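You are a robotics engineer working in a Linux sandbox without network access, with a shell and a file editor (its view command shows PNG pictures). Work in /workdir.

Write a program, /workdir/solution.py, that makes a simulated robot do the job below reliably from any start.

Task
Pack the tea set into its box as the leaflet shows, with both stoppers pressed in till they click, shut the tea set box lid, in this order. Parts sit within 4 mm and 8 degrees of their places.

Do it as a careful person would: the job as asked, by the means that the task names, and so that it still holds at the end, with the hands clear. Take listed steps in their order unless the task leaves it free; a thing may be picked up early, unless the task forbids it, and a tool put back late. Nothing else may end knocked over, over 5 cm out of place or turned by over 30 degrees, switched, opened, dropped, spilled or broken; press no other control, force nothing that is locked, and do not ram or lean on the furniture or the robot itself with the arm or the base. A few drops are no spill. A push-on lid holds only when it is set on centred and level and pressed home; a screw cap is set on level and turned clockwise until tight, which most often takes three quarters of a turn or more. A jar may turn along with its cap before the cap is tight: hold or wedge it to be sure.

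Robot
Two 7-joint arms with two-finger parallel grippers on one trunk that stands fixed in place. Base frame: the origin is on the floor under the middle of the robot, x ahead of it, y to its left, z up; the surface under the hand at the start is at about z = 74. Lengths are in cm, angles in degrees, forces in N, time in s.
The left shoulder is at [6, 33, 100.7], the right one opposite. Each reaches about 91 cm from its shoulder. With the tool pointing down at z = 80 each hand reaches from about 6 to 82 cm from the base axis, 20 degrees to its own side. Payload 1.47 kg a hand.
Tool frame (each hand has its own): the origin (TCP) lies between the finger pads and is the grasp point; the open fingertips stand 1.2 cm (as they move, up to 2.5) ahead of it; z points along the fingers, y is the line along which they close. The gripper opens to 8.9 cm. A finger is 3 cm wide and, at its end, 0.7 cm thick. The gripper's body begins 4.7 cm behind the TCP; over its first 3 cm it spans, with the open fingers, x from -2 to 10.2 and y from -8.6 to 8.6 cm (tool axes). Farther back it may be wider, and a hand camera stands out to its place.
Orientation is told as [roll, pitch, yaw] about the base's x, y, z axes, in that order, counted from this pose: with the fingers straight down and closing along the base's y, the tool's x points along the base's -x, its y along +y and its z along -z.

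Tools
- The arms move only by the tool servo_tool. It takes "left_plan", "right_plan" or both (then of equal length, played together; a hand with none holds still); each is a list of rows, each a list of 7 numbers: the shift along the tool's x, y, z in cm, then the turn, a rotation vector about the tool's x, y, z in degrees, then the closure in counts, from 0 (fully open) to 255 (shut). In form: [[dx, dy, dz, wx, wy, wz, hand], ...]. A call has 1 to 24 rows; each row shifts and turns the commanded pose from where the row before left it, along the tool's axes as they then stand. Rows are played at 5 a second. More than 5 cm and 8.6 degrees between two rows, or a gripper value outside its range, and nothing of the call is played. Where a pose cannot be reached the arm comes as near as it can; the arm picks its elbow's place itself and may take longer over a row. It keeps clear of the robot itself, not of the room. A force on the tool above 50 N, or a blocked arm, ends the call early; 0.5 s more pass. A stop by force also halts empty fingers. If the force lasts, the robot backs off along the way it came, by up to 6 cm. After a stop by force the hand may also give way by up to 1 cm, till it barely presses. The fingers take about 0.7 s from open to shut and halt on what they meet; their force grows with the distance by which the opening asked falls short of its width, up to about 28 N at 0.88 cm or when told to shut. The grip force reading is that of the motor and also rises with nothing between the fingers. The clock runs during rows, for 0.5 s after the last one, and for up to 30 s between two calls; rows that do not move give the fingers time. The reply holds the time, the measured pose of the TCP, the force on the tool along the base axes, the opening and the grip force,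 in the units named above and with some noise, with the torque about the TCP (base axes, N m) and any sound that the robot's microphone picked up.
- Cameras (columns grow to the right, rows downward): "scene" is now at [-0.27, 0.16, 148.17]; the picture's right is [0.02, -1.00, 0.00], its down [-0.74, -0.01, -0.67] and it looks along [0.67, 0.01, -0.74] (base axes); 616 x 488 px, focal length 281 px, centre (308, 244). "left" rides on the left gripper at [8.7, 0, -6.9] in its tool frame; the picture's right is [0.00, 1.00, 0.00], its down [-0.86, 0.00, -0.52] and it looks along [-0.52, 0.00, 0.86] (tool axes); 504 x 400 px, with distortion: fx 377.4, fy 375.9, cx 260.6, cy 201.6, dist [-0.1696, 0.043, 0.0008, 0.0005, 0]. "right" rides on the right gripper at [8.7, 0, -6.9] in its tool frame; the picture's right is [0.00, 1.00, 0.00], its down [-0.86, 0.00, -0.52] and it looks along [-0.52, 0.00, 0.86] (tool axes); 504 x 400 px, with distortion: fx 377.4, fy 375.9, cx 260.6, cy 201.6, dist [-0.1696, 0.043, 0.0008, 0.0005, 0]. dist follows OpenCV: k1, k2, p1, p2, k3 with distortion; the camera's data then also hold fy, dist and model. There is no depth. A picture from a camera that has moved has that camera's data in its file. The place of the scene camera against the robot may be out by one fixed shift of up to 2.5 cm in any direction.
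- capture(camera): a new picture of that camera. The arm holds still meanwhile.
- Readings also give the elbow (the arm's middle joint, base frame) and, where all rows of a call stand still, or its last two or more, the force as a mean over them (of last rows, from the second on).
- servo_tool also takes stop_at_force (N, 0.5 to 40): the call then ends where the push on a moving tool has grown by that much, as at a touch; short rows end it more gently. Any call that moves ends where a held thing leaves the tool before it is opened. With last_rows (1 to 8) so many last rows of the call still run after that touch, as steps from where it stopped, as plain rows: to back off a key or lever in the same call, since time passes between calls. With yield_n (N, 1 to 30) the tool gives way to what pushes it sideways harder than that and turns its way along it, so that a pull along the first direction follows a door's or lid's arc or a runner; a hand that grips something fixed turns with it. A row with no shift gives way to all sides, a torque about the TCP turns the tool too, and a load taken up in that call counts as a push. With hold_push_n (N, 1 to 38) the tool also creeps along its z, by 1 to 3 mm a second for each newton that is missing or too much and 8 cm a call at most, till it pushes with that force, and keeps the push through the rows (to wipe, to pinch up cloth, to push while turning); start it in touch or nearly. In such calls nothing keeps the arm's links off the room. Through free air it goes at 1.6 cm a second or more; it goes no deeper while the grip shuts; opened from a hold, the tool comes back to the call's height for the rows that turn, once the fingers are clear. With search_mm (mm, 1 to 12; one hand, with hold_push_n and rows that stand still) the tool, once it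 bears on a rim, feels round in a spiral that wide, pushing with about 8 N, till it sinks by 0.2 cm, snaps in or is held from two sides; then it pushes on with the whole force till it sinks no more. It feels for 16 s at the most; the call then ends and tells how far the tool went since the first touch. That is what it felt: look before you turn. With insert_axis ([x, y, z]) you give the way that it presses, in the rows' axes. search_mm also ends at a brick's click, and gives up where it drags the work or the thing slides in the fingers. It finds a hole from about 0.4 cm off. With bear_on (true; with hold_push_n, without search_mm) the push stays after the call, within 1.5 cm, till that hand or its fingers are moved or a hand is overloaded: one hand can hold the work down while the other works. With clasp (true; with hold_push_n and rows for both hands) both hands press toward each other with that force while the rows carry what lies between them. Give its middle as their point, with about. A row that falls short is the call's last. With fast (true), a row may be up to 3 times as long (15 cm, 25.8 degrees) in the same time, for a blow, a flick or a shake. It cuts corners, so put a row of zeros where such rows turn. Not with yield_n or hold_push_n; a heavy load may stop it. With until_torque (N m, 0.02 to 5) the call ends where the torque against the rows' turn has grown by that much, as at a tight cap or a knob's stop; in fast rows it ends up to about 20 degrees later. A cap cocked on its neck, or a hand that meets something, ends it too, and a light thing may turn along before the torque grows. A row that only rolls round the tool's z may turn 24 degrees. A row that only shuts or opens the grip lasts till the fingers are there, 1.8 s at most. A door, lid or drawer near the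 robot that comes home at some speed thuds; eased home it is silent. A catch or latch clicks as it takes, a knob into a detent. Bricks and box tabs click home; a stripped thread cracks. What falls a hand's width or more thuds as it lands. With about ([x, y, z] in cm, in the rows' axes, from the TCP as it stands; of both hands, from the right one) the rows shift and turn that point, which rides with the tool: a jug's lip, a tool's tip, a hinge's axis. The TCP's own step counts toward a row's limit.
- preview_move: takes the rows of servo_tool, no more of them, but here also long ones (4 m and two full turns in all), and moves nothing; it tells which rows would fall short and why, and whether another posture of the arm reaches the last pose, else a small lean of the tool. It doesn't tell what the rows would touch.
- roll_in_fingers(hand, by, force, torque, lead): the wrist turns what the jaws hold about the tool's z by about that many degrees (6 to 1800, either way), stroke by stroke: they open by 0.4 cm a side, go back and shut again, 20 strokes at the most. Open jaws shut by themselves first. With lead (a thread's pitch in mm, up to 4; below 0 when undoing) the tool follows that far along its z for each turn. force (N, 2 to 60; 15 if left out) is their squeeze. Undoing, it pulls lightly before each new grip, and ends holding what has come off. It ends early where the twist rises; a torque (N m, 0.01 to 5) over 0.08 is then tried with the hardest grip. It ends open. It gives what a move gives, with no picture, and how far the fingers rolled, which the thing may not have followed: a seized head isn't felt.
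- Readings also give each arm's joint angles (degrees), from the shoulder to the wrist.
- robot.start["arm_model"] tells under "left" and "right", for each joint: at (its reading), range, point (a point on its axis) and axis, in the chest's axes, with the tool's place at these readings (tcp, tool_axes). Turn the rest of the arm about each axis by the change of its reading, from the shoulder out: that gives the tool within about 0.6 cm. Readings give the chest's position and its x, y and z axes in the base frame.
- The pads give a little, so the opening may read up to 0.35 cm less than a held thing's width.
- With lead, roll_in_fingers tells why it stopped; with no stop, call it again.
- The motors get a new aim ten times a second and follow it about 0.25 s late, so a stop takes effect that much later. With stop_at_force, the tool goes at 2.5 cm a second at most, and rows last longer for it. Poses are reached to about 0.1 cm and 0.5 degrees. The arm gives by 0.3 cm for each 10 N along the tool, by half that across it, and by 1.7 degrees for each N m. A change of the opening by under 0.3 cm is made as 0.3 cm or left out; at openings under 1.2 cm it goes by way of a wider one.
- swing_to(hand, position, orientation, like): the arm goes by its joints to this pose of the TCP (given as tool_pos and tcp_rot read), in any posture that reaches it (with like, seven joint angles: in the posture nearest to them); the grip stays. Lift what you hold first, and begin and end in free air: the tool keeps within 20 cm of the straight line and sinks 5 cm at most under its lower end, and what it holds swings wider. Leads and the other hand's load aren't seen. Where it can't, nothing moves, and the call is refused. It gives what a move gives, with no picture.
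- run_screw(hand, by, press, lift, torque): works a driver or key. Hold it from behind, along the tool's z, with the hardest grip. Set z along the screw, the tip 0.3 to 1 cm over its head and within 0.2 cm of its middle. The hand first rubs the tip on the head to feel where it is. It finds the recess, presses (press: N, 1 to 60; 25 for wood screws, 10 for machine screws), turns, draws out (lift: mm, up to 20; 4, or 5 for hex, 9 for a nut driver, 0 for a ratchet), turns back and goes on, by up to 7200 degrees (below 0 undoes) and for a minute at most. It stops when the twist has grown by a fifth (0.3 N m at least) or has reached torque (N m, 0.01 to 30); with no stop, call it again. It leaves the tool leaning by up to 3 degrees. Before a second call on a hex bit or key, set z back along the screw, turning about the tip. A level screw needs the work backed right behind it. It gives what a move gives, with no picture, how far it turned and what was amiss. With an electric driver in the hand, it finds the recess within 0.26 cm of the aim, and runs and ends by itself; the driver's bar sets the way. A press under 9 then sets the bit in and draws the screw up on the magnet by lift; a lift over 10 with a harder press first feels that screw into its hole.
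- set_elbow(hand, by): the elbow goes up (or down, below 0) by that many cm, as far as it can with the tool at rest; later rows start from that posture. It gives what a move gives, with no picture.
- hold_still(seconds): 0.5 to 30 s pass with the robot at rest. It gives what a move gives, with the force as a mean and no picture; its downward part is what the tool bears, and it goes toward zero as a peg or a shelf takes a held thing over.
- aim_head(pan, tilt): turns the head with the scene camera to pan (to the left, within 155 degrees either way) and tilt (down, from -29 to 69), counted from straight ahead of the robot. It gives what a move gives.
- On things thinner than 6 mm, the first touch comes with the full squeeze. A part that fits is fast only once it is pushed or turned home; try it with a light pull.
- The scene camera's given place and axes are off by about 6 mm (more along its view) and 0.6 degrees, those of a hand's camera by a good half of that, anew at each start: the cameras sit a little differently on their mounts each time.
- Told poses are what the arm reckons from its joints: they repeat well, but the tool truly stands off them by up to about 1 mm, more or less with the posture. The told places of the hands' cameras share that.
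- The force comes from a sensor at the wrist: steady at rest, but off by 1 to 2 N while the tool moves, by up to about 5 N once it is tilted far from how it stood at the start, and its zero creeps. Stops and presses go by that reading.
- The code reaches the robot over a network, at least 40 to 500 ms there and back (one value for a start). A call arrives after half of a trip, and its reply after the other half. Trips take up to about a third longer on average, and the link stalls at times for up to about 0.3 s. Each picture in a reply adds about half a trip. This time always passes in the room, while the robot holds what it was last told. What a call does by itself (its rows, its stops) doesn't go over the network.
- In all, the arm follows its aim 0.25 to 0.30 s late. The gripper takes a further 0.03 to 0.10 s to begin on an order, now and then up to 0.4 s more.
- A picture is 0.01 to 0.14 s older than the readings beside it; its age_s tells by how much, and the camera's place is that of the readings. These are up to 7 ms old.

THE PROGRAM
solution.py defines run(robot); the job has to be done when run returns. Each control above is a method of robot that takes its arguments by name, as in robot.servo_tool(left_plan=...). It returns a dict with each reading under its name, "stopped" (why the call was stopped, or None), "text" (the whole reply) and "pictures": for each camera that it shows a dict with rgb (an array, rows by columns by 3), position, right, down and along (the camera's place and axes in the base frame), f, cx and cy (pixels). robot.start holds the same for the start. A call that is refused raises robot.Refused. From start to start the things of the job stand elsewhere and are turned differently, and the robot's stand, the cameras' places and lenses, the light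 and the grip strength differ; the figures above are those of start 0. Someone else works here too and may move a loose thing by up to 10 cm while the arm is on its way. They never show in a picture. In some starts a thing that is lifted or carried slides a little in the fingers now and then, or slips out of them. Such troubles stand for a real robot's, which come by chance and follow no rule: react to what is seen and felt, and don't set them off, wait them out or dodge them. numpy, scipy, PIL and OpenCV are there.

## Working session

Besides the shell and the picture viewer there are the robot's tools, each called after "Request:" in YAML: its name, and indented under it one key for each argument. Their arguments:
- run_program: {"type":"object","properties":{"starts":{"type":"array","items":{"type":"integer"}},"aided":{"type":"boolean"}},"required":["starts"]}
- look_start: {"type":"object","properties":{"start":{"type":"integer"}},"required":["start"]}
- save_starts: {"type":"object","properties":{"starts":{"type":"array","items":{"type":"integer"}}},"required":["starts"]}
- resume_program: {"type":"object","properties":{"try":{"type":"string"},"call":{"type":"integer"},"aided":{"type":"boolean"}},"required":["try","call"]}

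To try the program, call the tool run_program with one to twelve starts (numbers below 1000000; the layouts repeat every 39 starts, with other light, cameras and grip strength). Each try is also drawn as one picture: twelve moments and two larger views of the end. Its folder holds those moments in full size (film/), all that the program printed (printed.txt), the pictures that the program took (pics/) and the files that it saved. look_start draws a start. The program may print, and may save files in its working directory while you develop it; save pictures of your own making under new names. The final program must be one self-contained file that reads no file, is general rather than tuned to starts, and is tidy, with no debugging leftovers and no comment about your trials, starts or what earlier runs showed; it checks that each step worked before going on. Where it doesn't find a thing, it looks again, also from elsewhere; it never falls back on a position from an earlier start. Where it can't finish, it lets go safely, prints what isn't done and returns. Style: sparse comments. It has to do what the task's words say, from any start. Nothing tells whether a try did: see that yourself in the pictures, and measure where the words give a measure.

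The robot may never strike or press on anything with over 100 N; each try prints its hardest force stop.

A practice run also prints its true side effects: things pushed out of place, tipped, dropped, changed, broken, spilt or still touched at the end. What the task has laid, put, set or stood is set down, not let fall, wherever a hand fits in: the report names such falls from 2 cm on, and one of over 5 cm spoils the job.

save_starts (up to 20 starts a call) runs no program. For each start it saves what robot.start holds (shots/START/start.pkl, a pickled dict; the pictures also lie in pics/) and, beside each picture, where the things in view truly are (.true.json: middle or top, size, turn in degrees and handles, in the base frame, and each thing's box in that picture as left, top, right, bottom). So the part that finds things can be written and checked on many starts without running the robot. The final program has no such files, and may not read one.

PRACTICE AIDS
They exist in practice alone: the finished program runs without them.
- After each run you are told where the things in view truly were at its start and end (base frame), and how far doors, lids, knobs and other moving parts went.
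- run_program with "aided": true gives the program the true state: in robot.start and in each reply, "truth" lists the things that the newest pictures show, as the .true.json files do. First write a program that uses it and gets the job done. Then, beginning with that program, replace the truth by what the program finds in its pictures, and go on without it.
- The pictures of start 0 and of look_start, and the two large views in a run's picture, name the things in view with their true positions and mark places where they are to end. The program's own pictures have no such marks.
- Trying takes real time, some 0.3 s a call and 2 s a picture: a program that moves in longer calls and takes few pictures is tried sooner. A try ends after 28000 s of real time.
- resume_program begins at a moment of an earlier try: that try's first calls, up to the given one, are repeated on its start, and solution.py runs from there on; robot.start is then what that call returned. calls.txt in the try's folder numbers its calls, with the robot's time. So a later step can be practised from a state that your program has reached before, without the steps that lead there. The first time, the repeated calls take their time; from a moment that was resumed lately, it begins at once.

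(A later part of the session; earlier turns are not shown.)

View /workdir/dev/v.png

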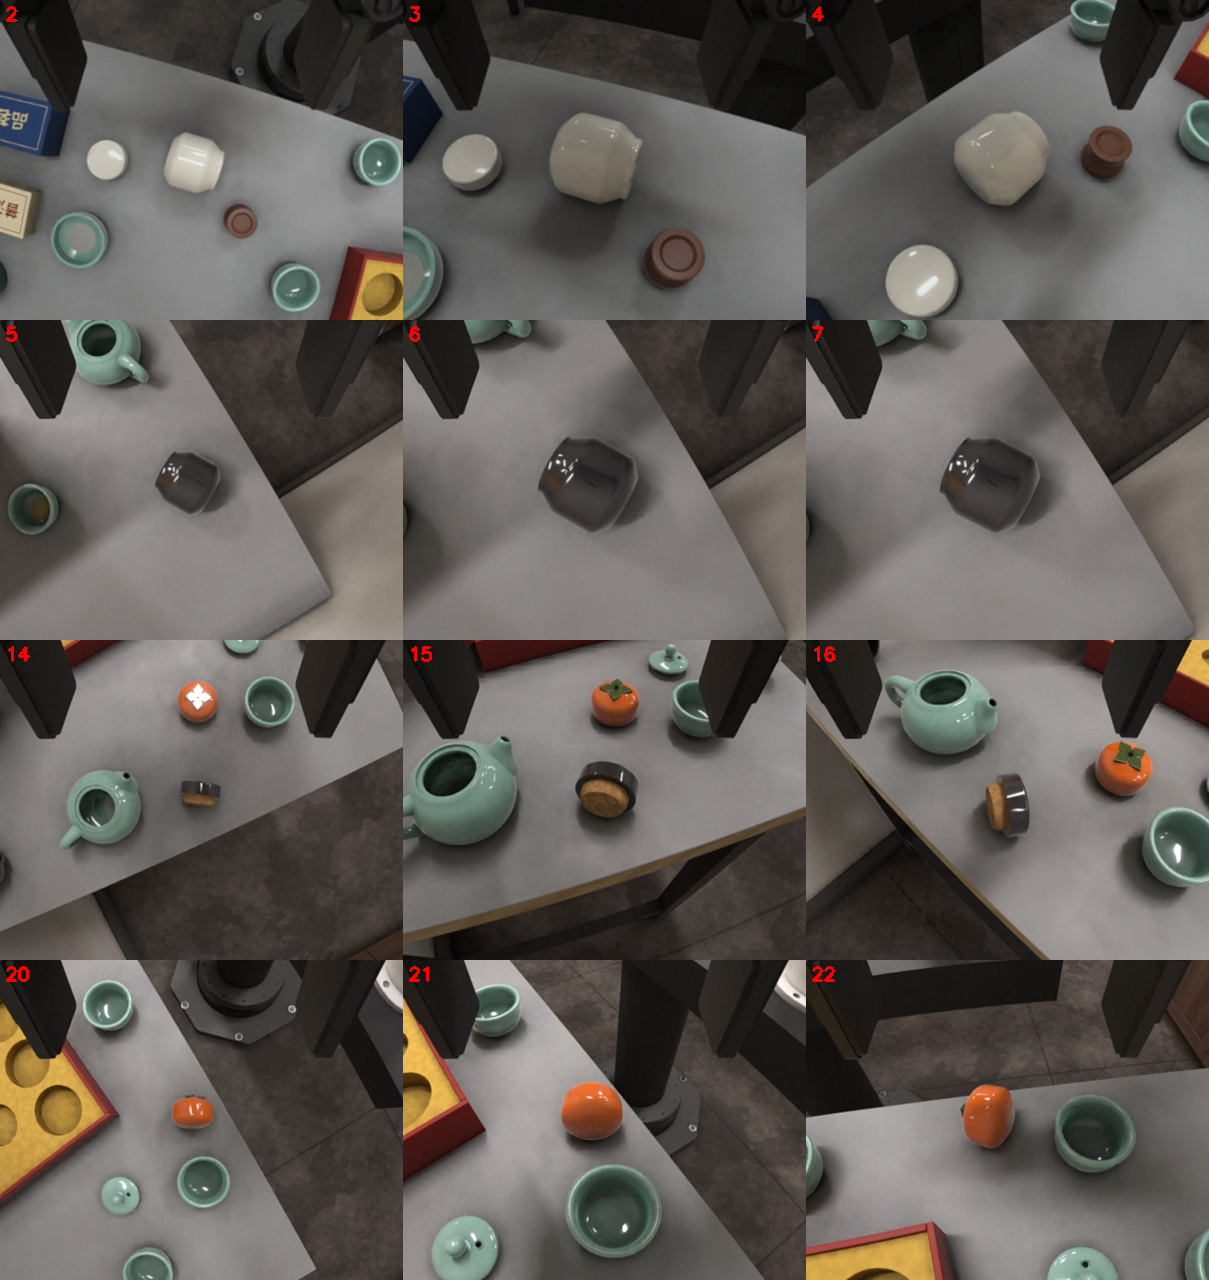

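```bash
cd /workdir/dev; cat > c10.py <<'E'
from ed import *
cut(C,"def fit(view, edges_at,","def marks_of(",'''def fit(views, edges_at, pose, spread, spans, brighter_outside=False, axes=None):
    """Move a pose onto the pictures' edges. Gives the pose and the share of edges that agree.

    spread holds three shifts and three turns, in the frame of the given axes or that of the pose.
    """
    basis = pose if axes is None else axes
    offset = inverse(basis) @ pose

    def shift(x):
        return basis @ frame(x[:3], x[3:]) @ offset

    def residuals(x):
        return np.concatenate([misfit(view, shift(x), edges) for view, edges in zip(views, found)])

    x = np.zeros(6)
    for span in spans:
        found = [find_edges(view, edges_at(view, shift(x)), shift(x), span, brighter_outside) for view in views]
        if sum(len(edges[0]) for edges in found) < 8:
            return pose, 0.0
        scale = float(views[-1].scale(shift(x)[:3, 3]))
        x = adjust(residuals, x, spread, max(0.5, 0.25 * span * scale))
    agreeing = (np.abs(residuals(x)) < max(0.9, 0.07 * scale)).sum()
    return shift(x), float(agreeing / max(sum(edges[3] for edges in found), 16))


''')
sub(C,"""    def edges_at(T):
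        return np.r_[silhouette(view, kind, T), kind.inner, marks_of(view, kind, T) if marks else NO_EDGES]
    return fit(view, edges_at,""","""    def edges_at(_, T):
        return np.r_[silhouette(view, kind, T), kind.inner, marks_of(view, kind, T) if marks else NO_EDGES]
    return fit([view], edges_at,""")
sub(C,"return fit(view, lambda _: BOX_EDGES,","return fit([view], lambda *_: BOX_EDGES,")
sub(C,"return fit(view, lambda T: foam_edges(view, T), start,","return fit([view], foam_edges, start,")
sub(C,"""    pixels = view.project(apply(pose, kind.cloud))
    hull""","""    cloud = kind.cloud if lean_of(pose) < 12 else kind.body
    pixels = view.project(apply(pose, cloud))
    hull""")
sub(C,"a, b = kind.cloud[hull[i]], kind.cloud[hull[i + 1]]","a, b = cloud[hull[i]], cloud[hull[i + 1]]")
E
./py c10.py; cat > tany.py <<'E'
from pics import *
import sys,time
K={k.name:k for k in KINDS}
def cands(views,kind,point):
    out=[]
    for lean,turn in [(0,0),(180,0)]+list(itertools.product((45,90,135),range(0,360,40))):
        T=frame(turn=turn)@frame(turn=(0,lean,0));body=apply(T,kind.body)
        T=frame(point-[*body.mean(0)[:2],body[:,2].min()])@T;mid=T@frame(UP*kind.height/2)
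        T,ag=fit(views,lambda v,T:silhouette(v,kind,T,40),T,(1,1,1,20,20,0),(1.0,0.6,0.3,0.15),axes=mid)
        sh=[]
        for v in views:
            e=silhouette(v,kind,T);px,nm=on_screen(v,e,T);ok=v.shows(apply(T,e[:,0]));sh.append(crispness(v,px[ok],nm[ok],max(1.5,0.08*float(v.scale(T[:3,3])))).mean())
        out.append((ag*np.mean(sh),ag,np.mean(sh),np.mean([likeness(v,kind,T)[0] for v in views]),T))
    return sorted(out,key=lambda o:-o[0])
if __name__=='__main__':
  P=pics('037');ims=[]
  for name,i,at in [('white caddy',2,(44.2,-24.8)),('black caddy',5,(85.2,49.7)),('pitcher',8,(62.9,-24.7)),('cup',11,(49.9,46.7)),('black stopper',14,(60,52.1)),('strainer',17,(44.2,-2.1)),('tea pet',20,(37.7,34.7)),('pot',23,(67.3,45.6)),('cup',26,(41.9,14))]:
    kind=K[name];views=[mkview(p) for p in P[i:i+3]];t0=time.time()
    b=[(k.name,(T[:2,3]-at).round(1).tolist()) for k,T in blobs(views[0]) if k.colour==kind.colour and norm(T[:2,3]-at)<5]
    o=cands(views,kind,np.array([at[0]+.4,at[1]-.3,TABLE]));print(name,'%.1fs'%(time.time()-t0),b[:3])
    seen=[]
    for s,ag,sh,lk,T in o:
        if all(T[:3,2]@a<0.9 for a in seen) and len(seen)<3:
            seen.append(T[:3,2]);print('    %.2f agree %.2f sharp %.2f like %.2f lean %3.0f dir %4.0f'%(s,ag,sh,lk,lean_of(T),bearing(T[:3,2])),apply(T,UP*kind.height/2),'low %.2f'%(apply(T,kind.body)[:,2].min()-TABLE))
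E
./py tany.py;  cat /tmp/mock1.txt | cut -c1-200 | tail -n +34
```

```text
white caddy 1.0s [('white caddy', [0.0, 0.1]), ('white stopper', [0.0, 0.1])]
    0.98 agree 0.98 sharp 1.00 like 0.39 lean  90 dir   91 [ 44.24 -24.79  76.74] low -0.03
    0.66 agree 0.76 sharp 0.86 like 0.45 lean  89 dir  -89 [ 44.25 -24.8   76.77] low -0.02
    0.41 agree 0.57 sharp 0.72 like 0.29 lean 126 dir  106 [ 44.32 -24.7   76.96] low -0.13
black caddy 0.9s [('black stopper', [0.4, 0.4])]
    0.67 agree 0.78 sharp 0.86 like 0.32 lean  79 dir -151 [84.99 49.51 75.94] low -1.07
    0.62 agree 0.74 sharp 0.84 like 0.54 lean  86 dir  119 [85.03 49.71 76.24] low -0.62
    0.60 agree 0.72 sharp 0.83 like 0.34 lean  83 dir  -59 [85.17 49.46 76.35] low -0.57
pitcher 0.9s [('pitcher', [-0.2, 0.2]), ('pot', [-0.3, 0.2]), ('strainer', [-0.3, 0.2])]
    0.75 agree 0.79 sharp 0.96 like 0.58 lean  95 dir   88 [ 62.94 -24.59  76.71] low -0.18
    0.38 agree 0.53 sharp 0.72 like 0.29 lean  53 dir  166 [ 62.88 -24.55  76.67] low -0.61
    0.36 agree 0.53 sharp 0.68 like 0.35 lean 138 dir -170 [ 62.96 -24.48  77.18] low -0.45
cup 0.9s [('pitcher', [-0.1, 0.0]), ('pot', [-0.1, 0.0]), ('strainer', [0.0, 0.1])]
    0.89 agree 0.90 sharp 0.99 like 0.97 lean 151 dir  -75 [49.83 47.06 76.9 ] low 0.41
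    0.86 agree 0.86 sharp 1.00 like 0.96 lean   5 dir  -56 [49.83 46.75 75.31] low -0.27
    0.73 agree 0.74 sharp 0.99 like 0.90 lean 133 dir  126 [50.11 46.22 76.51] low -0.29
black stopper 0.9s [('black stopper', [0.5, -0.9]), ('black stopper', [-1.3, 0.3]), ('black stopper', [1.3, 1.2])]
    0.82 agree 0.85 sharp 0.96 like 0.65 lean  94 dir -124 [60.05 52.13 75.87] low -0.24
    0.41 agree 0.55 sharp 0.74 like 0.41 lean  72 dir   60 [59.88 51.88 75.81] low -0.22
    0.32 agree 0.45 sharp 0.71 like 0.45 lean  67 dir -142 [60.2  51.93 75.34] low -0.66
strainer 1.0s [('pitcher', [-0.3, 0.2]), ('pot', [-0.2, 0.1]), ('strainer', [-0.1, 0.0])]
    0.77 agree 0.78 sharp 1.00 like 0.85 lean  11 dir -179 [44.34 -2.12 75.13] low -0.37
    0.71 agree 0.76 sharp 0.94 like 0.76 lean 148 dir -177 [44.58 -2.11 76.4 ] low -0.10
    0.70 agree 0.74 sharp 0.95 like 0.80 lean 171 dir   30 [44.17 -2.23 76.08] low 0.46
tea pet 1.0s [('tea pet', [-0.3, 0.1])]
    0.78 agree 0.78 sharp 1.00 like 0.42 lean 103 dir -118 [37.69 34.84 75.8 ] low -0.27
    0.74 agree 0.74 sharp 1.00 like 0.42 lean  77 dir   57 [37.68 34.82 75.85] low -0.24
    0.50 agree 0.56 sharp 0.90 like 0.35 lean  62 dir  -89 [37.66 34.73 75.9 ] low -0.15
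pot 0.9s []
    0.30 agree 0.51 sharp 0.58 like 0.36 lean  29 dir  -41 [67.22 44.82 76.39] low -0.63
    0.26 agree 0.48 sharp 0.55 like 0.20 lean 144 dir   23 [67.32 44.97 76.08] low -1.10
    0.26 agree 0.48 sharp 0.54 like 0.36 lean 122 dir -152 [67.38 45.06 75.74] low -1.72
cup 1.0s [('pitcher', [0.1, -0.1]), ('pot', [0.1, -0.1]), ('strainer', [0.2, -0.1])]
    0.92 agree 0.92 sharp 1.00 like 0.95 lean   1 dir  -94 [41.9  14.   75.53] low 0.03
    0.74 agree 0.75 sharp 0.99 like 0.95 lean 146 dir  -73 [41.97 14.34 76.57] low -0.02
    0.69 agree 0.72 sharp 0.95 like 0.82 lean 136 dir -128 [42.36 14.37 76.53] low -0.23
33 calls 301 pics 61 cpu 38 lid 0  S:strainerx2 | Ll20 | Lr0 | !301 The tea set is packed and the lid is shut.
34 calls 301 pics 64 cpu 41 lid 0  S:cupx2 | Lr20 | Ll0 | !301 The tea set is packed and the lid is shut.
35 calls 276 pics 62 cpu 38 lid 0  S:scoop | Ll0 | !276 The tea set is packed and the lid is shut.
36 calls 278 pics 65 cpu 39 lid 0  S:pot lid | Ll0 | !278 The tea set is packed and the lid is shut.
37 calls 288 pics 63 cpu 33 lid 0  S:pot lid | Ll77 | Lr0 | !288 The tea set is packed and the lid is shut.
38 calls 301 pics 63 cpu 48 lid 0  S:pot lidx2 | Lr20 | Lr0 | !301 The tea set is packed and the lid is shut.
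```

```bash
cd /workdir/dev; cat > c11.py <<'E'
from ed import *
sub(A,"""FAINT = {BLACK_CADDY""","""# Leans at which a part that has fallen may come to rest, besides upright and upside down.
SIDE_RESTS = {WHITE_CADDY: [90], BLACK_CADDY: [90], PITCHER: [96], REST: [92], PET: [98], POT_LID: [134],
              WHITE_STOPPER: [47, 90], BLACK_STOPPER: [47, 90]}
FAINT = {BLACK_CADDY""")
sub(C,"""def blobs(view):
    \"\"\"(kind, pose) for each patch of colour that could be a part on the table.\"\"\"""",'''def any_way_up(views, kind, point, level):
    """The pose near the point at which a fallen part best fits the views, and how well it does."""
    def sign(view, pose):
        edges, top = silhouette(view, kind, pose), apply(pose, circle(*kind.heart[:2], 16))
        pixels, normals = on_screen(view, edges[view.shows(apply(pose, edges[:, 0]))], pose)
        scale = float(view.scale(point))
        if len(pixels) < 12:
            return 0.0
        table = np.percentile(np.nan_to_num(view.sample(pixels + 1.2 * scale * normals)[:, 2], nan=4.0), 65)
        facing = max((view.position - top[0]) @ pose[:3, 2] / norm(view.position - top[0]), 0)
        heart = coloured(view.sample(view.project(top)), kind.heart[2], table).mean()
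        inside = coloured(view.sample(pixels - 0.4 * scale * normals), kind.colour, table).mean()
        return crispness(view, pixels, normals, max(1.5, 0.08 * scale)).mean() * inside**0.2 * (1 + facing * (heart - 0.5) / 2)

    fits = []
    for lean in [0, 180, *SIDE_RESTS.get(kind, [])] if level else range(0, 181, 45):
        for turn in range(0, 360, 360 if kind.round and lean in (0, 180) else 30):
            turned = frame(turn=turn) @ frame(turn=(0, lean, 0))
            body = apply(turned, kind.body)
            pose, agree = fit(views, lambda view, T: silhouette(view, kind, T),
                              frame(point - [*body.mean(0)[:2], body[:, 2].min()]) @ turned,
                              (1, 1, 0, 0, 0, 15) if level else (1, 1, 1, 15, 15, 15), (1.0, 0.6, 0.3, 0.15),
                              axes=frame(point + 2 * UP))
            fits.append((pose, agree * np.mean([sign(view, pose) for view in views]) * (1.1 - lean_of(pose) / 900)))
    return max(fits, key=lambda one: one[1])


def blobs(view, floor=TABLE):
    """(kind, pose) for each patch of colour that could be a part standing at this height."""''')
sub(C,"view.point_at(view.centre, TABLE)[0]","view.point_at(view.centre, floor)[0]")
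sub(C,"view.point_at([column, row], TABLE + 1.8)","view.point_at([column, row], floor + 1.8)")
sub(C,"[::5, ::-1], TABLE + 1)","[::5, ::-1], floor + 1)")
sub(C,"TABLE + kind.patch[1])[0, :2], TABLE], turn))","floor + kind.patch[1])[0, :2], floor], turn))")
# world
sub(E,"""        guesses += [(part.kind, part.pose) for part in self.loose() if self.on_table(part.at) and self.in_view(view, part.at[None])[0]]
        sightings = [one for one in judge(view, guesses) if self.on_table(one.pose[:3, 3], 0.5)
                     and all(kind is not one.kind or norm(at - one.pose[:3, 3]) > 1.5 for kind, at in self.mirages)]
""","""        expected = [part for part in self.loose()
                    if self.on_table(part.at) and not part.toppled and self.in_view(view, part.at[None])[0]]
        sightings = [one for one in judge(view, guesses + [(part.kind, part.pose) for part in expected])
                     if self.on_table(one.pose[:3, 3], 0.5)
                     and not within(one.pose[:3, 3], [part for part in self.parts if part.toppled])
                     and all(kind is not one.kind or norm(at - one.pose[:3, 3]) > 1.5 for kind, at in self.mirages)]
""")
sub(E,"""        for part in self.loose():
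            if part not in found and self.on_table(part.at) and self.in_view(view, part.at[None])[0]:
""","""        for part in expected:
            if part not in found:
""")
sub(E,"""class World:
""","""def within(point, parts):
    return any(norm((point - top)[:2]) < r + 0.7 for part in parts for top, r in part.columns())


class World:
""")
sub(E,"""    def loose(self, kind=None):""","""    def in_box(self, point):
        return bool((np.abs(apply(inverse(self.box), point)[:2]) < [HALF_X, HALF_Y]).all())

    def loose(self, kind=None):""")
sub(E,"""    def forget(self, part, radius):""","""    def strays(self, views, kind):
        \"\"\"Places where the pictures show the colour of this kind, but no known part.\"\"\"
        points = [pose[:3, 3] for view in views for floor, there in ((TABLE, self.on_table), (TABLE + FOAM, self.in_box))
                  for other, pose in blobs(view, floor)
                  if other.colour == kind.colour and there(pose[:3, 3]) and view.depth(pose[:3, 3]) < 50]
        return [point for point in points if not within(point, [part for part in self.parts if part.sure])]

    def forget(self, part, radius):""")
# plan
sub(F,"""        cost += self.misgivings(arm, states)
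        shape""","""        cost += np.inf if part.toppled else self.misgivings(arm, states)
        shape""")
sub(F,"def righting(self, part, arms, leans=(0, 20, 70, 90)):","def righting(self, part, arms):")
sub(F,"for lean in leans if len(places) else ():","for lean in LEANS if len(places) and part.toppled else ():")
sub(F,"+ norm((puts - take)[:, :4] * [0.04, 0.04, 0, 0.008]))","+ norm((puts - take)[:, :4] * [0.04, 0.04, 0, 0.008]) + np.linspace(0, 1.5, len(places)))")
sub(F,"TILTS = np.array","LEANS = (0, 20, 70, 90)     # at which a toppled part is let go, the first that can be reached\nTILTS = np.array")
# job
sub(G,"""        self.head_error, self.origins, self.resettings, self.lowering = np.zeros(3), {}, Counter(), []
""","""        self.head_error, self.origins, self.resettings, self.lowering = np.zeros(3), {}, Counter(), []
        self.recent = []        # the views since a part was last taken
""")
sub(G,"""                view.cover_balls(balls[:, :3], balls[:, 3] - 1.5)
        return view""","""                view.cover_balls(balls[:, :3], balls[:, 3] - 1.5)
        self.recent = self.recent[-40:] + [view]
        return view""")
sub(G,"        self.origins[arm] = part, way\n","        self.origins[arm], self.recent = (part, way), []\n")
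sub(G,"""        target = self.planner.staging(part, self.free_arms(), seat)
        if target is None:
            return self.tow(part)
        way = self.reach_for(part, target)
""","""        if way := self.planner.righting(part, self.free_arms()):
            self.travel(way.arm, shifted(way.take, UP * HOVER), part.gape)
        elif (target := self.planner.staging(part, self.free_arms(), seat)) is not None:
            way = self.reach_for(part, target)
        else:
            return self.tow(part)
""")
sub(G,"""        pose = arm.pose @ arm.load.pose
        part.pose = frame([*pose[:2, 3], TABLE], yaw_of(pose) if part.kind.period else 0)
""","""        pose = arm.pose @ arm.load.pose
        if part.toppled:
            arm.let_go()
            return self.seek(arm, replace(part, pose=pose))
        part.pose = frame([*pose[:2, 3], TABLE], yaw_of(pose) if part.kind.period else 0)
""")
sub(G,"""        arm.grip(min(arm.opening + SQUEEZE + LEEWAY, OPEN))
        arm.load = None
        self.world.parts.append(part)
        arm.line(shifted(arm.state, UP * HOVER), 1.0)
""","""        self.world.parts.append(part)
        arm.let_go()
""")
sub(B,"""    def holds_load(self):""","""    def let_go(self):
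        self.grip(min(self.opening + SQUEEZE + LEEWAY, OPEN))
        self.load = None
        self.line(shifted(self.state, UP * HOVER))

    def holds_load(self):""")
sub(A,"OPEN = 8.88\n","OPEN, HOVER = 8.88, 4.0\n")
sub(F,"HOVER, TAB_GAPE = 4.0, 4.8","TAB_GAPE = 4.8")
sub(G,"""                        or planner.towing(wanted, self.free_arms())):""","""                        or planner.towing(wanted, self.free_arms()) or planner.righting(wanted, self.free_arms())):""")
sub(G,"""            if self.resettings[seat] > RESETTINGS:
""","""            if self.resettings[seat] > RESETTINGS and not parts[0].toppled:
""")
cut(G,"        if not self.survey(known):\n            lowest","        return [part for part in world.loose(kind) if part.sure]",'''        if not self.survey(known):
            lowest = {tuple(holds): moves for moves, _, holds in list(self.planner.lowerings())[::-1]}
            for moves in sorted(lowest.values(), key=len):
                if not known():
                    with self.lid_lowered(moves):
                        self.survey(known)
        if not self.survey(known, 2) and not self.examine(kind, self.fell.get(kind, world.box[:3, 3])):
            world.seen[:] = 0
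            self.survey(known)
''')
sub(G,"        self.recent = []        # the views since a part was last taken\n","        self.recent = []        # the views since a part was last taken\n        self.fell = {}          # where a part of each kind has last left the hand by itself\n")
cut(G,"        lost, arm.load = replace(part","    def attempt(",'''        lost, arm.load = replace(part, pose=arm.pose @ arm.load.pose), None
        self.seek(arm, lost)

    def seek(self, arm, lost):
        """See where and how a part has come to rest that was last known in this hand."""
        world, self.fell[lost.kind], self.recent = self.world, lost.at, []
        world.forget(lost, 20)
        arm.line(shifted(arm.state, UP * 5))
        self.close_up(np.array([*lost.at[:2], TABLE + FOAM]), 30)
        self.examine(lost.kind, lost.at)

    def examine(self, kind, near):
        """Look from several sides at what could be a fallen part. Gives whether it was found."""
        world = self.world
        points = sorted(world.strays(self.recent, kind), key=lambda point: norm(point - near))
        for _ in range(3):
            if not points:
                break
            point, views = points[0], []
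            points = [other for other in points if norm(other - point) > 3]
            for _ in range(3):
                views.append(self.close_up(point + 2 * UP, 21, views))
            pose, match = any_way_up(views, kind, point, world.on_table(point))
            if match > 0.42:
                part = Part(kind, pose, {kind: 1e3}, 1.0)
                world.parts = [other for other in world.parts if other.seat or not within(other.at, [part])] + [part]
                world.note(views[0])
                return True
        return False

''')
# lowerings without the poise
cut(F,"    def lowerings(self):",None,'''    def lowerings(self):
        """Ways to get the lid out of the way: its moves, the angle, and the arm that holds it there."""
        for arm, angle in itertools.product(self.arms, (20, 45)):
            if moves := self.lid_moves([arm], angle):
                yield moves, angle, {arm: arm.balls(arm.posture_at(moves[-1].state(self.world.box, angle)))}
''')
sub(G,"options.append((effort + 4 * (not holds), moves, costs))","options.append((effort, moves, costs))")
sub(T,"""_meth(Packer, 'seek', lambda s, a, r: (a[0].kind.name, a[0].at, [(t['name'], t['centre'], t.get('tilt')) for t in s.robot.truth if t.get('tilt', 0) > 3 or norm(np.array(t['centre'][:2]) - a[0].at[:2]) < 6]))""",
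"""_meth(Packer, 'seek', lambda s, a, r: (a[1].kind.name, a[1].at, [(t['name'], t['centre'], t.get('tilt')) for t in s.robot.truth if t.get('tilt', 0) > 3 or norm(np.array(t['centre'][:2]) - a[1].at[:2]) < 6]))
_any = any_way_up
def any_way_up(views, kind, point, level):
    T, m = _any(views, kind, point, level); _say('  ## any_way_up', kind.name, level, 'match %.2f lean %.0f dir %.0f' % (m, lean_of(T), bearing(T[:3, 2])), apply(T, UP * kind.height / 2)); return T, m""")
sub(T,"('fit_part', 'judge', 'find_pockets', 'turn_of')","('fit_part', 'judge', 'find_pockets', 'turn_of', 'any_way_up')")
E
./py c11.py; cat > tany.py <<'E'
from pics import *
import sys,time
import sol_all as S
K={k.name:k for k in KINDS}
def show(views,kind,point,level=True):
    S.max=lambda a,*b,**k:(sorted(a,key=lambda o:-o[1]) if 'key' in k else max(a,*b))
    t0=time.time();o=any_way_up(views,kind,point,level);del S.max;seen=[];txt=[]
    for T,m in o:
        if all(T[:3,2]@a<0.9 for a in seen) and len(seen)<3:
            seen.append(T[:3,2]);txt.append('%.2f lean %3.0f dir %4.0f'%(m,lean_of(T),bearing(T[:3,2]))+(' %s'%apply(T,UP*kind.height/2) if len(seen)==1 else ''))
    print('%-14s %.1fs'%(kind.name,time.time()-t0),' | '.join(txt))
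if __name__=='__main__':
  P=pics('037')
  C=[('white caddy',2,(44.2,-24.8)),('black caddy',5,(85.2,49.7)),('pitcher',8,(62.9,-24.7)),('cup',11,(49.9,46.7)),('black stopper',14,(60,52.1)),('strainer',17,(44.2,-2.1)),('tea pet',20,(37.7,34.7)),('pot',23,(67.3,45.6)),('cup',26,(41.9,14)),
     ('lid rest',2,(48.6,-18.4)),('white stopper',2,(46.5,-33.6)),('tea pet',14,(56.2,43.4)),('pot lid',20,(48.7,38.5)),('pot',14,(69.9,49.6))]
  for level in (True,False):
    for name,i,at in C: show([mkview(p) for p in P[i:i+3]],K[name],np.array([at[0]+.4,at[1]-.3,TABLE]),level)
  print('wrong kinds')
  for name,i,at in [('pitcher',11,(49.9,46.7)),('cup',8,(62.9,-24.7)),('strainer',26,(41.9,14)),('cup',17,(44.2,-2.1)),('white stopper',2,(44.2,-24.8)),('black stopper',5,(85.2,49.7)),('black caddy',14,(60,52.1)),('black caddy',2,(48,-25))]:
    show([mkview(p) for p in P[i:i+3]],K[name],np.array([at[0]+.4,at[1]-.3,TABLE]))
E
./py tany.py
```

```text
white caddy    0.3s 0.96 lean  90 dir   91 [ 44.25 -24.79  76.77] | 0.66 lean  90 dir  -89 | 0.30 lean  90 dir -179
black caddy    0.3s 0.52 lean  90 dir -151 [85.05 49.68 76.77] | 0.45 lean  90 dir  118 | 0.43 lean  90 dir  -59
pitcher        0.3s 0.69 lean  96 dir   88 [ 63.05 -24.61  76.88] | 0.33 lean  96 dir  -88 | 0.28 lean  96 dir  174
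cup            0.0s 1.27 lean   0 dir    0 [49.89 46.67 75.47] | 0.32 lean 180 dir   -4
black stopper  0.6s 0.53 lean  90 dir -124 [60.04 52.18 76.05] | 0.35 lean  90 dir   54 | 0.25 lean  47 dir -129
strainer       0.0s 1.26 lean   0 dir    0 [44.18 -2.14 75.22] | 0.38 lean 180 dir   -1
tea pet        0.3s 0.59 lean  98 dir   65 [37.67 34.71 76.03] | 0.51 lean  98 dir -109 | 0.38 lean  98 dir -160
pot            0.0s 0.10 lean   0 dir    0 [67.65 45.43 76.38] | 0.09 lean 180 dir   -4
cup            0.0s 1.11 lean   0 dir    0 [41.91 13.98 75.47] | 0.33 lean 180 dir   -4
lid rest       0.3s 1.20 lean   0 dir    0 [ 48.62 -18.34  75.29] | 0.84 lean 180 dir    4 | 0.48 lean  92 dir  -92
white stopper  0.6s 1.27 lean   0 dir    0 [ 46.56 -33.57  75.1 ] | 0.64 lean  47 dir   60 | 0.50 lean  47 dir    0
tea pet        0.3s 0.93 lean   0 dir    0 [56.18 43.46 75.22] | 0.65 lean 180 dir   12 | 0.34 lean  98 dir -161
pot lid        0.3s 1.22 lean   0 dir    0 [48.63 38.45 75.37] | 0.53 lean 134 dir    2 | 0.46 lean 134 dir  -77
pot            0.0s 0.85 lean   0 dir    0 [69.18 49.34 76.38] | 0.60 lean 180 dir    2
white caddy    1.1s 0.97 lean  90 dir   91 [ 44.24 -24.79  76.75] | 0.68 lean  90 dir  -89 | 0.39 lean 102 dir   -2
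black caddy    1.1s 0.60 lean  86 dir  119 [85.05 49.73 76.14] | 0.60 lean  83 dir  -60 | 0.56 lean  88 dir -151
pitcher        1.1s 0.74 lean  94 dir   88 [ 62.97 -24.6   76.73] | 0.33 lean  86 dir  -85 | 0.33 lean 137 dir -171
cup            1.1s 1.05 lean   4 dir  -71 [49.85 46.75 75.3 ] | 0.85 lean  30 dir -177 | 0.82 lean 152 dir  -79
black stopper  1.1s 0.83 lean  96 dir -123 [60.05 52.14 75.91] | 0.36 lean  87 dir   54 | 0.29 lean  67 dir -141
strainer       1.1s 1.07 lean  11 dir -170 [44.34 -2.09 75.15] | 0.74 lean 158 dir -147 | 0.65 lean 172 dir   31
tea pet        1.1s 0.75 lean 104 dir -118 [37.69 34.84 75.82] | 0.69 lean  82 dir   61 | 0.49 lean 120 dir   87
pot            1.2s 0.32 lean  34 dir  -16 [67.26 44.83 76.42] | 0.29 lean  41 dir -152 | 0.27 lean 142 dir -112
cup            1.1s 1.15 lean   1 dir  -66 [41.9  13.99 75.48] | 0.84 lean  44 dir  149 | 0.75 lean 150 dir  -71
lid rest       1.1s 1.19 lean   1 dir -100 [ 48.63 -18.35  75.31] | 0.83 lean 180 dir   52 | 0.51 lean  92 dir  -88
white stopper  1.1s 1.27 lean   2 dir   89 [ 46.55 -33.59  75.06] | 1.09 lean  38 dir   54 | 1.00 lean  29 dir    2
tea pet        1.1s 0.94 lean   4 dir  105 [56.18 43.43 75.18] | 0.67 lean 177 dir -104 | 0.64 lean 146 dir -101
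pot lid        1.1s 1.21 lean   1 dir -161 [48.63 38.44 75.34] | 0.90 lean 180 dir   70 | 0.65 lean  33 dir -149
pot            1.1s 0.82 lean   5 dir -112 [69.22 49.32 76.3 ] | 0.56 lean 176 dir   85 | 0.21 lean 131 dir  169
wrong kinds
pitcher        0.3s 0.10 lean  96 dir    6 [50.52 46.27 76.88] | 0.09 lean  96 dir -104 | 0.08 lean   0 dir    0
cup            0.0s 0.16 lean   0 dir    0 [ 63.3  -25.15  75.47] | 0.08 lean 180 dir    2
strainer       0.0s 0.17 lean 180 dir   -1 [42.57 13.5  75.22] | 0.14 lean   0 dir    0
cup            0.0s 0.33 lean   0 dir    0 [44.48 -2.14 75.47] | 0.27 lean 180 dir    1
white stopper  0.6s 0.14 lean  47 dir  117 [ 45.1  -25.86  75.7 ] | 0.14 lean  47 dir   78 | 0.13 lean  47 dir  180
black stopper  0.6s 0.43 lean  47 dir  141 [86.29 49.11 75.7 ] | 0.34 lean  47 dir  -39 | 0.34 lean  47 dir  -92
black caddy    0.3s 0.05 lean  90 dir  -90 [60.88 51.1  76.77] | 0.05 lean  90 dir  -22 | 0.05 lean  90 dir -130
black caddy    0.3s 0.02 lean  90 dir   87 [ 48.1  -24.97  76.77] | 0.02 lean  90 dir  -94 | 0.02 lean  90 dir -177
```

```bash
cd /workdir/dev; cat > b4.py <<'E'
def body(pk, w, robot):
    seat = SEATS[2]; part = w.loose(PITCHER)[0]; arm = pk.arms[1]
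    pk.attempt(pk.seek, arm, part)
    for i in range(4):
        if w.filling(seat): break
        pk.attempt(pk.fill, seat)
    _print('packed', bool(w.filling(seat)))
E
./py resume.py 029_start69 91 b4.py
```

```text
(no output)
```

Request:
resume_program:
  try: "029_start69"
  call: 91
  aided: true

```text
start 69: the program ran to its end; ended at 265 s after 53 calls; force stops 0; side effects: none; picture: runs/038_start69/film.png
truly, at the start (base frame, cm): tea set box middle [58.1, -1.0, 75.8], turned -95.0 degrees; celadon pot middle [73.7, 31.2, 76.4], turned -111.0 degrees; celadon pot lid middle [41.8, 36.4, 75.4], turned 150.0 degrees; celadon pitcher middle [62.2, -27.2, 76.6], turned -43.0 degrees; celadon strainer middle [70.6, -46.9, 75.2], turned -173.0 degrees; small caddy middle [62.8, 36.1, 76.5], turned 65.0 degrees; small caddy middle [39.8, -45.2, 76.5], turned -76.0 degrees; celadon cup middle [50.6, 23.4, 75.5], turned 92.0 degrees; celadon cup middle [61.8, 22.8, 75.5], turned 85.0 degrees; celadon cup middle [42.1, 28.5, 75.5], turned 100.0 degrees; celadon cup middle [40.2, -17.0, 75.5], turned 26.0 degrees; celadon cup middle [41.5, -36.5, 75.5], turned 20.0 degrees; celadon cup middle [43.7, -27.6, 75.5], turned 143.0 degrees; clay tea pet middle [49.9, 37.5, 75.4], turned 168.0 degrees; clay lid rest middle [54.1, -48.4, 75.3], turned -148.0 degrees; bamboo scoop middle [72.2, -27.9, 74.7], turned 77.0 degrees
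truly, at the end (base frame, cm): tea set box middle [58.1, -1.0, 75.8], turned -95.0 degrees; celadon pot middle [73.7, 31.2, 76.4], turned -111.0 degrees; celadon pot lid middle [41.8, 36.4, 75.4], turned 150.0 degrees; celadon pitcher middle [63.4, -7.5, 77.4], turned -94.0 degrees; celadon strainer middle [70.6, -46.9, 75.2], turned -173.0 degrees; small caddy middle [65.3, 12.2, 77.3], turned 30.0 degrees; small caddy middle [63.0, -15.2, 77.3], turned -81.0 degrees; celadon cup middle [50.6, 23.4, 75.5], turned 92.0 degrees; celadon cup middle [61.8, 22.8, 75.5], turned 85.0 degrees; celadon cup middle [42.1, 28.5, 75.5], turned 100.0 degrees; celadon cup middle [40.2, -17.0, 75.5], turned 26.0 degrees; celadon cup middle [41.5, -36.5, 75.5], turned 20.0 degrees; celadon cup middle [43.7, -27.6, 75.5], turned 143.0 degrees; clay tea pet middle [49.9, 37.5, 75.4], turned 168.0 degrees; clay lid rest middle [54.1, -48.4, 75.3], turned -148.0 degrees; bamboo scoop middle [72.2, -27.9, 74.7], turned 77.0 degrees
packed True
calls 53 pics 13 cpu 8
```

```bash
cd /workdir/dev; ./tr.sh 038_start69 1 40 170 | grep -v "^ [a-z<]"; cat > b5.py <<'E'
def body(pk, w, robot):
    _LIMIT.update(prints=14, pics=330)
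    w.parts = [p for p in w.parts if not p.toppled]; w.seen[:] = 0
    Packer.prepare = lambda s: None
    pk.work(); pk.finish()
E
./py resume.py 037_start48 202 b5.py
```

```text
1 PIC 0 left _restore>look
2 PIC 1 right _restore>look
3 186 r attempt>seek>line 6 [64.41 -31.98 89.4] [0. 0. 167.3] F [0.1 0.2 -0.1] o 4.16 0.1 
4 188 r travel>go>swing 0 [60.69 -31.24 96.96] [0.2 30.9 167.1] F [0.3 0.2 -0.1] o 4.16 0.0 
5 189 r travel>go>grip 1 [60.7 -31.23 96.95] [0.2 30.8 167.1] F [0.3 0.4 -0.2] o 8.9 0.2 
6 PIC 2 right close_up>look>look
7 192 r travel>go>swing 0 [60.51 -35.89 86.58] [0. 30.9 141.7] F [0. 0.1 0.] o 8.9 0.0 
8 PIC 3 right close_up>look>look
9 194 r travel>go>swing 0 [64.99 -39.77 87.07] [-0.2 0. 133.3] F [0.2 0.2 -0.1] o 8.9 0.1 
10 PIC 4 right close_up>look>look
11 197 r travel>go>swing 0 [65.57 -37.67 87.12] [0. 0. -163.5] F [0.1 0.2 0.] o 8.9 0.0 
12 PIC 5 right close_up>look>look
 ## any_way_up pitcher True match 0.46 lean 96 dir -97 [63.43 -38.15 76.88]
 ## note missing | extra 
 ## seek ('pitcher', ([64.45, -32.1 , 74.]), [('celadon pitcher', [63.3, -38.2, 76.8], 95)])
13 200 r travel>go>grip 1 [65.56 -37.67 87.11] [0. 0. -163.6] F [0.2 0.1 0.] o 7.01 0.0 
14 203 r travel>go>swing 0 [65.32 -40.49 85.75] [0.1 47.4 -105.6] F [-0.2 0.2 0.] o 7.01 0.1 
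15 204 r travel>go>swing 0 [63.27 -39.39 81.7] [0.1 59.9 -96.8] F [-0.2 0.3 -0.4] o 7.01 0.2 
16 206 r take>align>line 3 [63.24 -39.42 80.63] [-0.1 59.9 -97.] F [0. 0.2 0.] o 7.01 0.0 
17 208 r <genexpr>>stage>take>line 7 [63.29 -39.43 77.69] [0. 59.8 -96.9] F [-0.3 0.2 -0.1] o 7.01 0.1 
18 210 r <genexpr>>stage>take>grip 1 [63.3 -39.42 77.69] [-0.1 59.8 -96.4] F [-0.3 0.2 0.3] o 5.63 27.6 
19 212 r <genexpr>>stage>take>line 6 [63.29 -39.5 81.71] [0. 59.8 -96.4] F [-0.1 0.1 -0.8] o 5.63 27.5 
20 213 r carry>go>swing 0 [60.4 -40.99 82.21] [-0.1 23.6 -94.9] F [0.1 0.2 -0.9] o 5.63 27.8 
21 215 r carry>go>swing 0 [59.68 -38.94 82.59] [-0.1 -12.3 -88.4] F [-0.1 0.2 -0.8] o 5.63 27.3 
22 217 r carry>go>swing 0 [61. -36.05 81.86] [-0.2 -35.7 -90.] F [0.1 0. -0.8] o 5.63 27.2 
23 218 r <genexpr>>stage>set_down>line 4 [61.02 -36.09 79.31] [-0.1 -35.8 -90.] F [0.3 -0.3 -0.3] o 5.63 27.4 
24 220 r <genexpr>>stage>set_down>line 7 [61. -36.06 77.8] [-0.2 -36.1 -89.9] F [0.2 0. -0.4] o 5.63 27.6 
25 222 r set_down>let_go>grip 1 [61.01 -36.05 77.81] [-0.2 -36.1 -89.9] F [0. 0.2 0.3] o 7.07 0.0 
26 223 r set_down>let_go>line 5 [61.01 -36.06 81.8] [-0.1 -36.1 -89.9] F [0.3 0.4 0.] o 7.07 0.1 
27 225 r set_down>seek>line 6 [61.03 -36.06 86.77] [-0.2 -36.1 -89.9] F [0.2 0.2 -0.1] o 7.07 0.0 
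28 228 r travel>go>swing 0 [61.08 -40.88 96.98] [0. 31.1 -88.7] F [-0.1 0.2 0.] o 7.07 0.1 
29 229 r travel>go>grip 1 [61.08 -40.86 96.98] [0. 31.2 -88.7] F [-0.1 0.2 -0.1] o 8.9 0.0 
30 PIC 6 right close_up>look>look
31 231 r travel>go>swing 0 [61.1 -41.2 86.59] [0.1 31.2 -91.3] F [0. 0. -0.3] o 8.9 0.1 
32 PIC 7 right close_up>look>look
33 234 r travel>go>swing 0 [61.25 -35.1 87.09] [0. 0. -92.7] F [0. 0.2 0.1] o 8.9 0.0 
34 PIC 8 right close_up>look>look
35 236 r travel>go>swing 0 [63.22 -36.64 87.04] [-0.2 -0.1 -161.5] F [0. 0.4 -0.1] o 8.9 0.0 
36 PIC 9 right close_up>look>look
 ## any_way_up pitcher True match 1.01 lean 0 dir 0 [61.05 -37.26 76.62]
 ## note missing | extra 
 ## seek ('pitcher', ([60.99, -36.99, 73.98]), [('celadon pitcher', [61.0, -37.3, 76.6], 0)])
37 240 r travel>go>grip 1 [63.2 -36.64 87.05] [-0.2 -0.1 -161.4] F [0.1 0.6 0.] o 6.37 0.0 
38 241 r travel>go>swing 0 [61.11 -37.35 84.46] [-0.2 -0.2 176.5] F [-0.1 0.5 0.] o 6.37 0.0 
39 PIC 10 right reach_for>look>look
 ## reach_for ('pitcher', ([61.01, -37.21, 74.]), -34, 'right', ([61.01, -37.21, 80.44, -4.06, 0.]), ([63.45, -7.68, 81.23, -64.81, 0.]), (0.0), ('true', [0.04, -0.08, -0
40 243 r take>align>line 3 [60.98 -37.2 83.39] [-0.2 -0.2 176.1] F [0.1 0.4 0.] o 6.37 0.1 Traceback (most recent call last):
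  File "/workdir/dev/resume.py", line 4, in <module>
    run_,call=sys.argv[1],int(sys.argv[2]);pk,P=state_at(run_,call);w=pk.world
                                                ~~~~~~~~^^^^^^^^^^^
  File "/workdir/dev/replay.py", line 10, in state_at
    sc=next(q for q in P if q['side']=='scene');w.box=P[min(11,len(P)-1)]['box'];scene=View(sc['pic'],np.median(View(sc['pic']).tone[...,:2],(0,1)))
StopIteration
```

```bash
cd /workdir/dev; sed -i 's/if match > 0.42:/if match > 0.33:/' ../src/g_job.py; cat replay.py; python3 - <<'E'
s=open('replay.py').read()
s=s.replace("sc=next(q for q in P if q['side']=='scene');w.box=P[min(11,len(P)-1)]['box']","sc=next(q for q in (pics(os.environ['BASE']) if 'BASE' in os.environ else P) if q['side']=='scene');w.box=P[min(11,len(P)-1)]['box']")
open('replay.py','w').write('import os\n'+s)
s=open('resume.py').read()
s=s.replace("sc=next(q for q in P if q['side']=='scene')","sc=next(q for q in (pics(os.environ['BASE']) if 'BASE' in os.environ else P) if q['side']=='scene')")
open('resume.py','w').write(s)
E
BASE=029_start48 ./py resume.py 037_start48 202 b5.py; tail -3 ../runs/037_start48/calls.txt | cut -c1-200;  head -3 ../runs/037_start48/calls.txt | cut -c1-200
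```

```text
# rebuild the planner's state at a call of a run
from pics import *
import re,os
K={k.name:k for k in KINDS}
class Fake:
    def __init__(s,st): s.start=st
def state_at(run,call):
    d=glob.glob(f'/workdir/runs/{run}*')[0];s=int(d.split('start')[1]);P=pics(run);p=[q for q in P if q['n']<=call][-1]
    pk=Packer(Fake(pickle.load(open(f'/workdir/shots/{s%39}/start.pkl','rb'))));w=pk.world
    sc=next(q for q in P if q['side']=='scene');w.box=P[min(11,len(P)-1)]['box'];scene=View(sc['pic'],np.median(View(sc['pic']).tone[...,:2],(0,1)))
    b=find_box(scene)[0];scene.pose=frame(w.box[:3,3]-b[:3,3])@scene.told;w.furnish(scene);w.box=p['box'];w.angle=p['angle']
    w.parts=[Part(K[k],T,seat=None if i is None else SEATS[i],trust=1) for k,T,i in p['parts']]
    m=np.load(d+'/map.npz');w.seen,w.bare,w.clutter=m['seen'],m['bare'],m['clutter']
    for l in open(d+'/trace.txt'):
        m=re.match(r'(\d+) \d+ ([lr]) \S+ \d+ \[(.*?)\] \[(.*?)\] F .* o (\S+) .* J \[(.*?)\]',l)
        if m and int(m[1])<=call:
            a=pk.arms[m[2]=='r'];f=lambda t:[float(x) for x in t.split()];r=dict(a.reading)
            r.update({a.side+'_tool_pos':f(m[3]),a.side+'_tcp_rot':f(m[4]),a.side+'_opening':float(m[5]),a.side+'_joint angles':f(m[6])});a.reading=r;a.opening=float(m[5]);a.aimed=a.pose
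    return pk,P
241 473.6 s capture
242 476.5 s swing_to
243 476.7 s capture
1 3.1 s swing_to
2 3.4 s capture
3 6.8 s swing_to
```

```bash
cd /workdir; ls; ls src dev runs | head -150; wc -l src/*.py; head -c 600 solution.py
```

```text
dev
pics
runs
shots
solution.py
src
start0
dev:
b1.py
b2.py
b3.py
b4.py
b5.py
ba.py
ba2.py
build.sh
c1.py
c10.py
c11.py
c2.py
c3.py
c4.py
c5.py
c6.py
c7.py
c8.py
c9.py
cal0.pkl
cam.py
close.py
col.py
crop.py
cturn.py
data.py
e1.py
e2.py
ed.py
ed1.py
exp_common.py
false.png
feat.py
feat2.py
feat3.py
flip.py
grid.py
k0.py
kin.py
lay.py
lay2.py
lay3.py
lib0.py
load.py
m0.png
m1.png
m2.png
m3.png
miss.png
mk.py
mkclose.py
mkexp.py
mkset.py
mock.py
mont.py
mont2.py
ortho.py
pics.py
pit2.py
pot2.py
potset.py
prof.py
prof2.py
py
replay.py
resume.py
show.py
side.py
side2.py
stubs.py
sumrun.py
t.py
t1.py
t2.py
t3.py
t4.py
t69.py
tany.py
tbox.py
tclose.py
tclose2.py
tdet.py
tgrip.py
thead.py
tlid.py
tlid3.py
tlid4.py
tlid5.py
tlip.py
tlip2.py
tload.py
tno.py
tplan.py
tpolar.py
tr.sh
trace.py
treach.py
tscene.py
tscoop.py
tsit.py
tturn.py
tworld.py
v.png
v2.png

runs:
002_start1
004_start0
005_start0
007_start0
008_start24
009_start24
009_start27
010_start0
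010_start27
010_start7
011_start10
011_start12
011_start15
011_start19
011_start21
011_start23
011_start25
011_start31
011_start32
011_start33
011_start34
011_start8
012_start27
013_start27
014_start27
015_start27
016_start2
017_start2
018_start2
019_start1
019_start2
020_start0
021_start0
021_start12
021_start2
021_start8
022_start2
022_start33
022_start8
023_start15
023_start3
023_start7
023_start8
   333 src/a_models.py
   228 src/b_arm.py
   419 src/c_vision.py
    86 src/d_scene.py
   186 src/e_world.py
   363 src/f_plan.py
   640 src/g_job.py
  2255 total
"""Pack the tea set into its box as the leaflet shows, then shut the lid.

Units are cm, degrees and N. A tool state is (x, y, z, heading, tilt): the TCP, the compass
direction of the hand's camera side, and how far the fingers swing up toward that side.
"""
import copy
import itertools
from collections import Counter
from contextlib import contextmanager, suppress
from dataclasses import dataclass, field, replace

import cv2
import numpy as np
from scipy import ndimage
from scipy.optimize import minimize
from scipy.sparse.csgraph import dijkstra
from scipy.spatial.transform import Rotation

T
```

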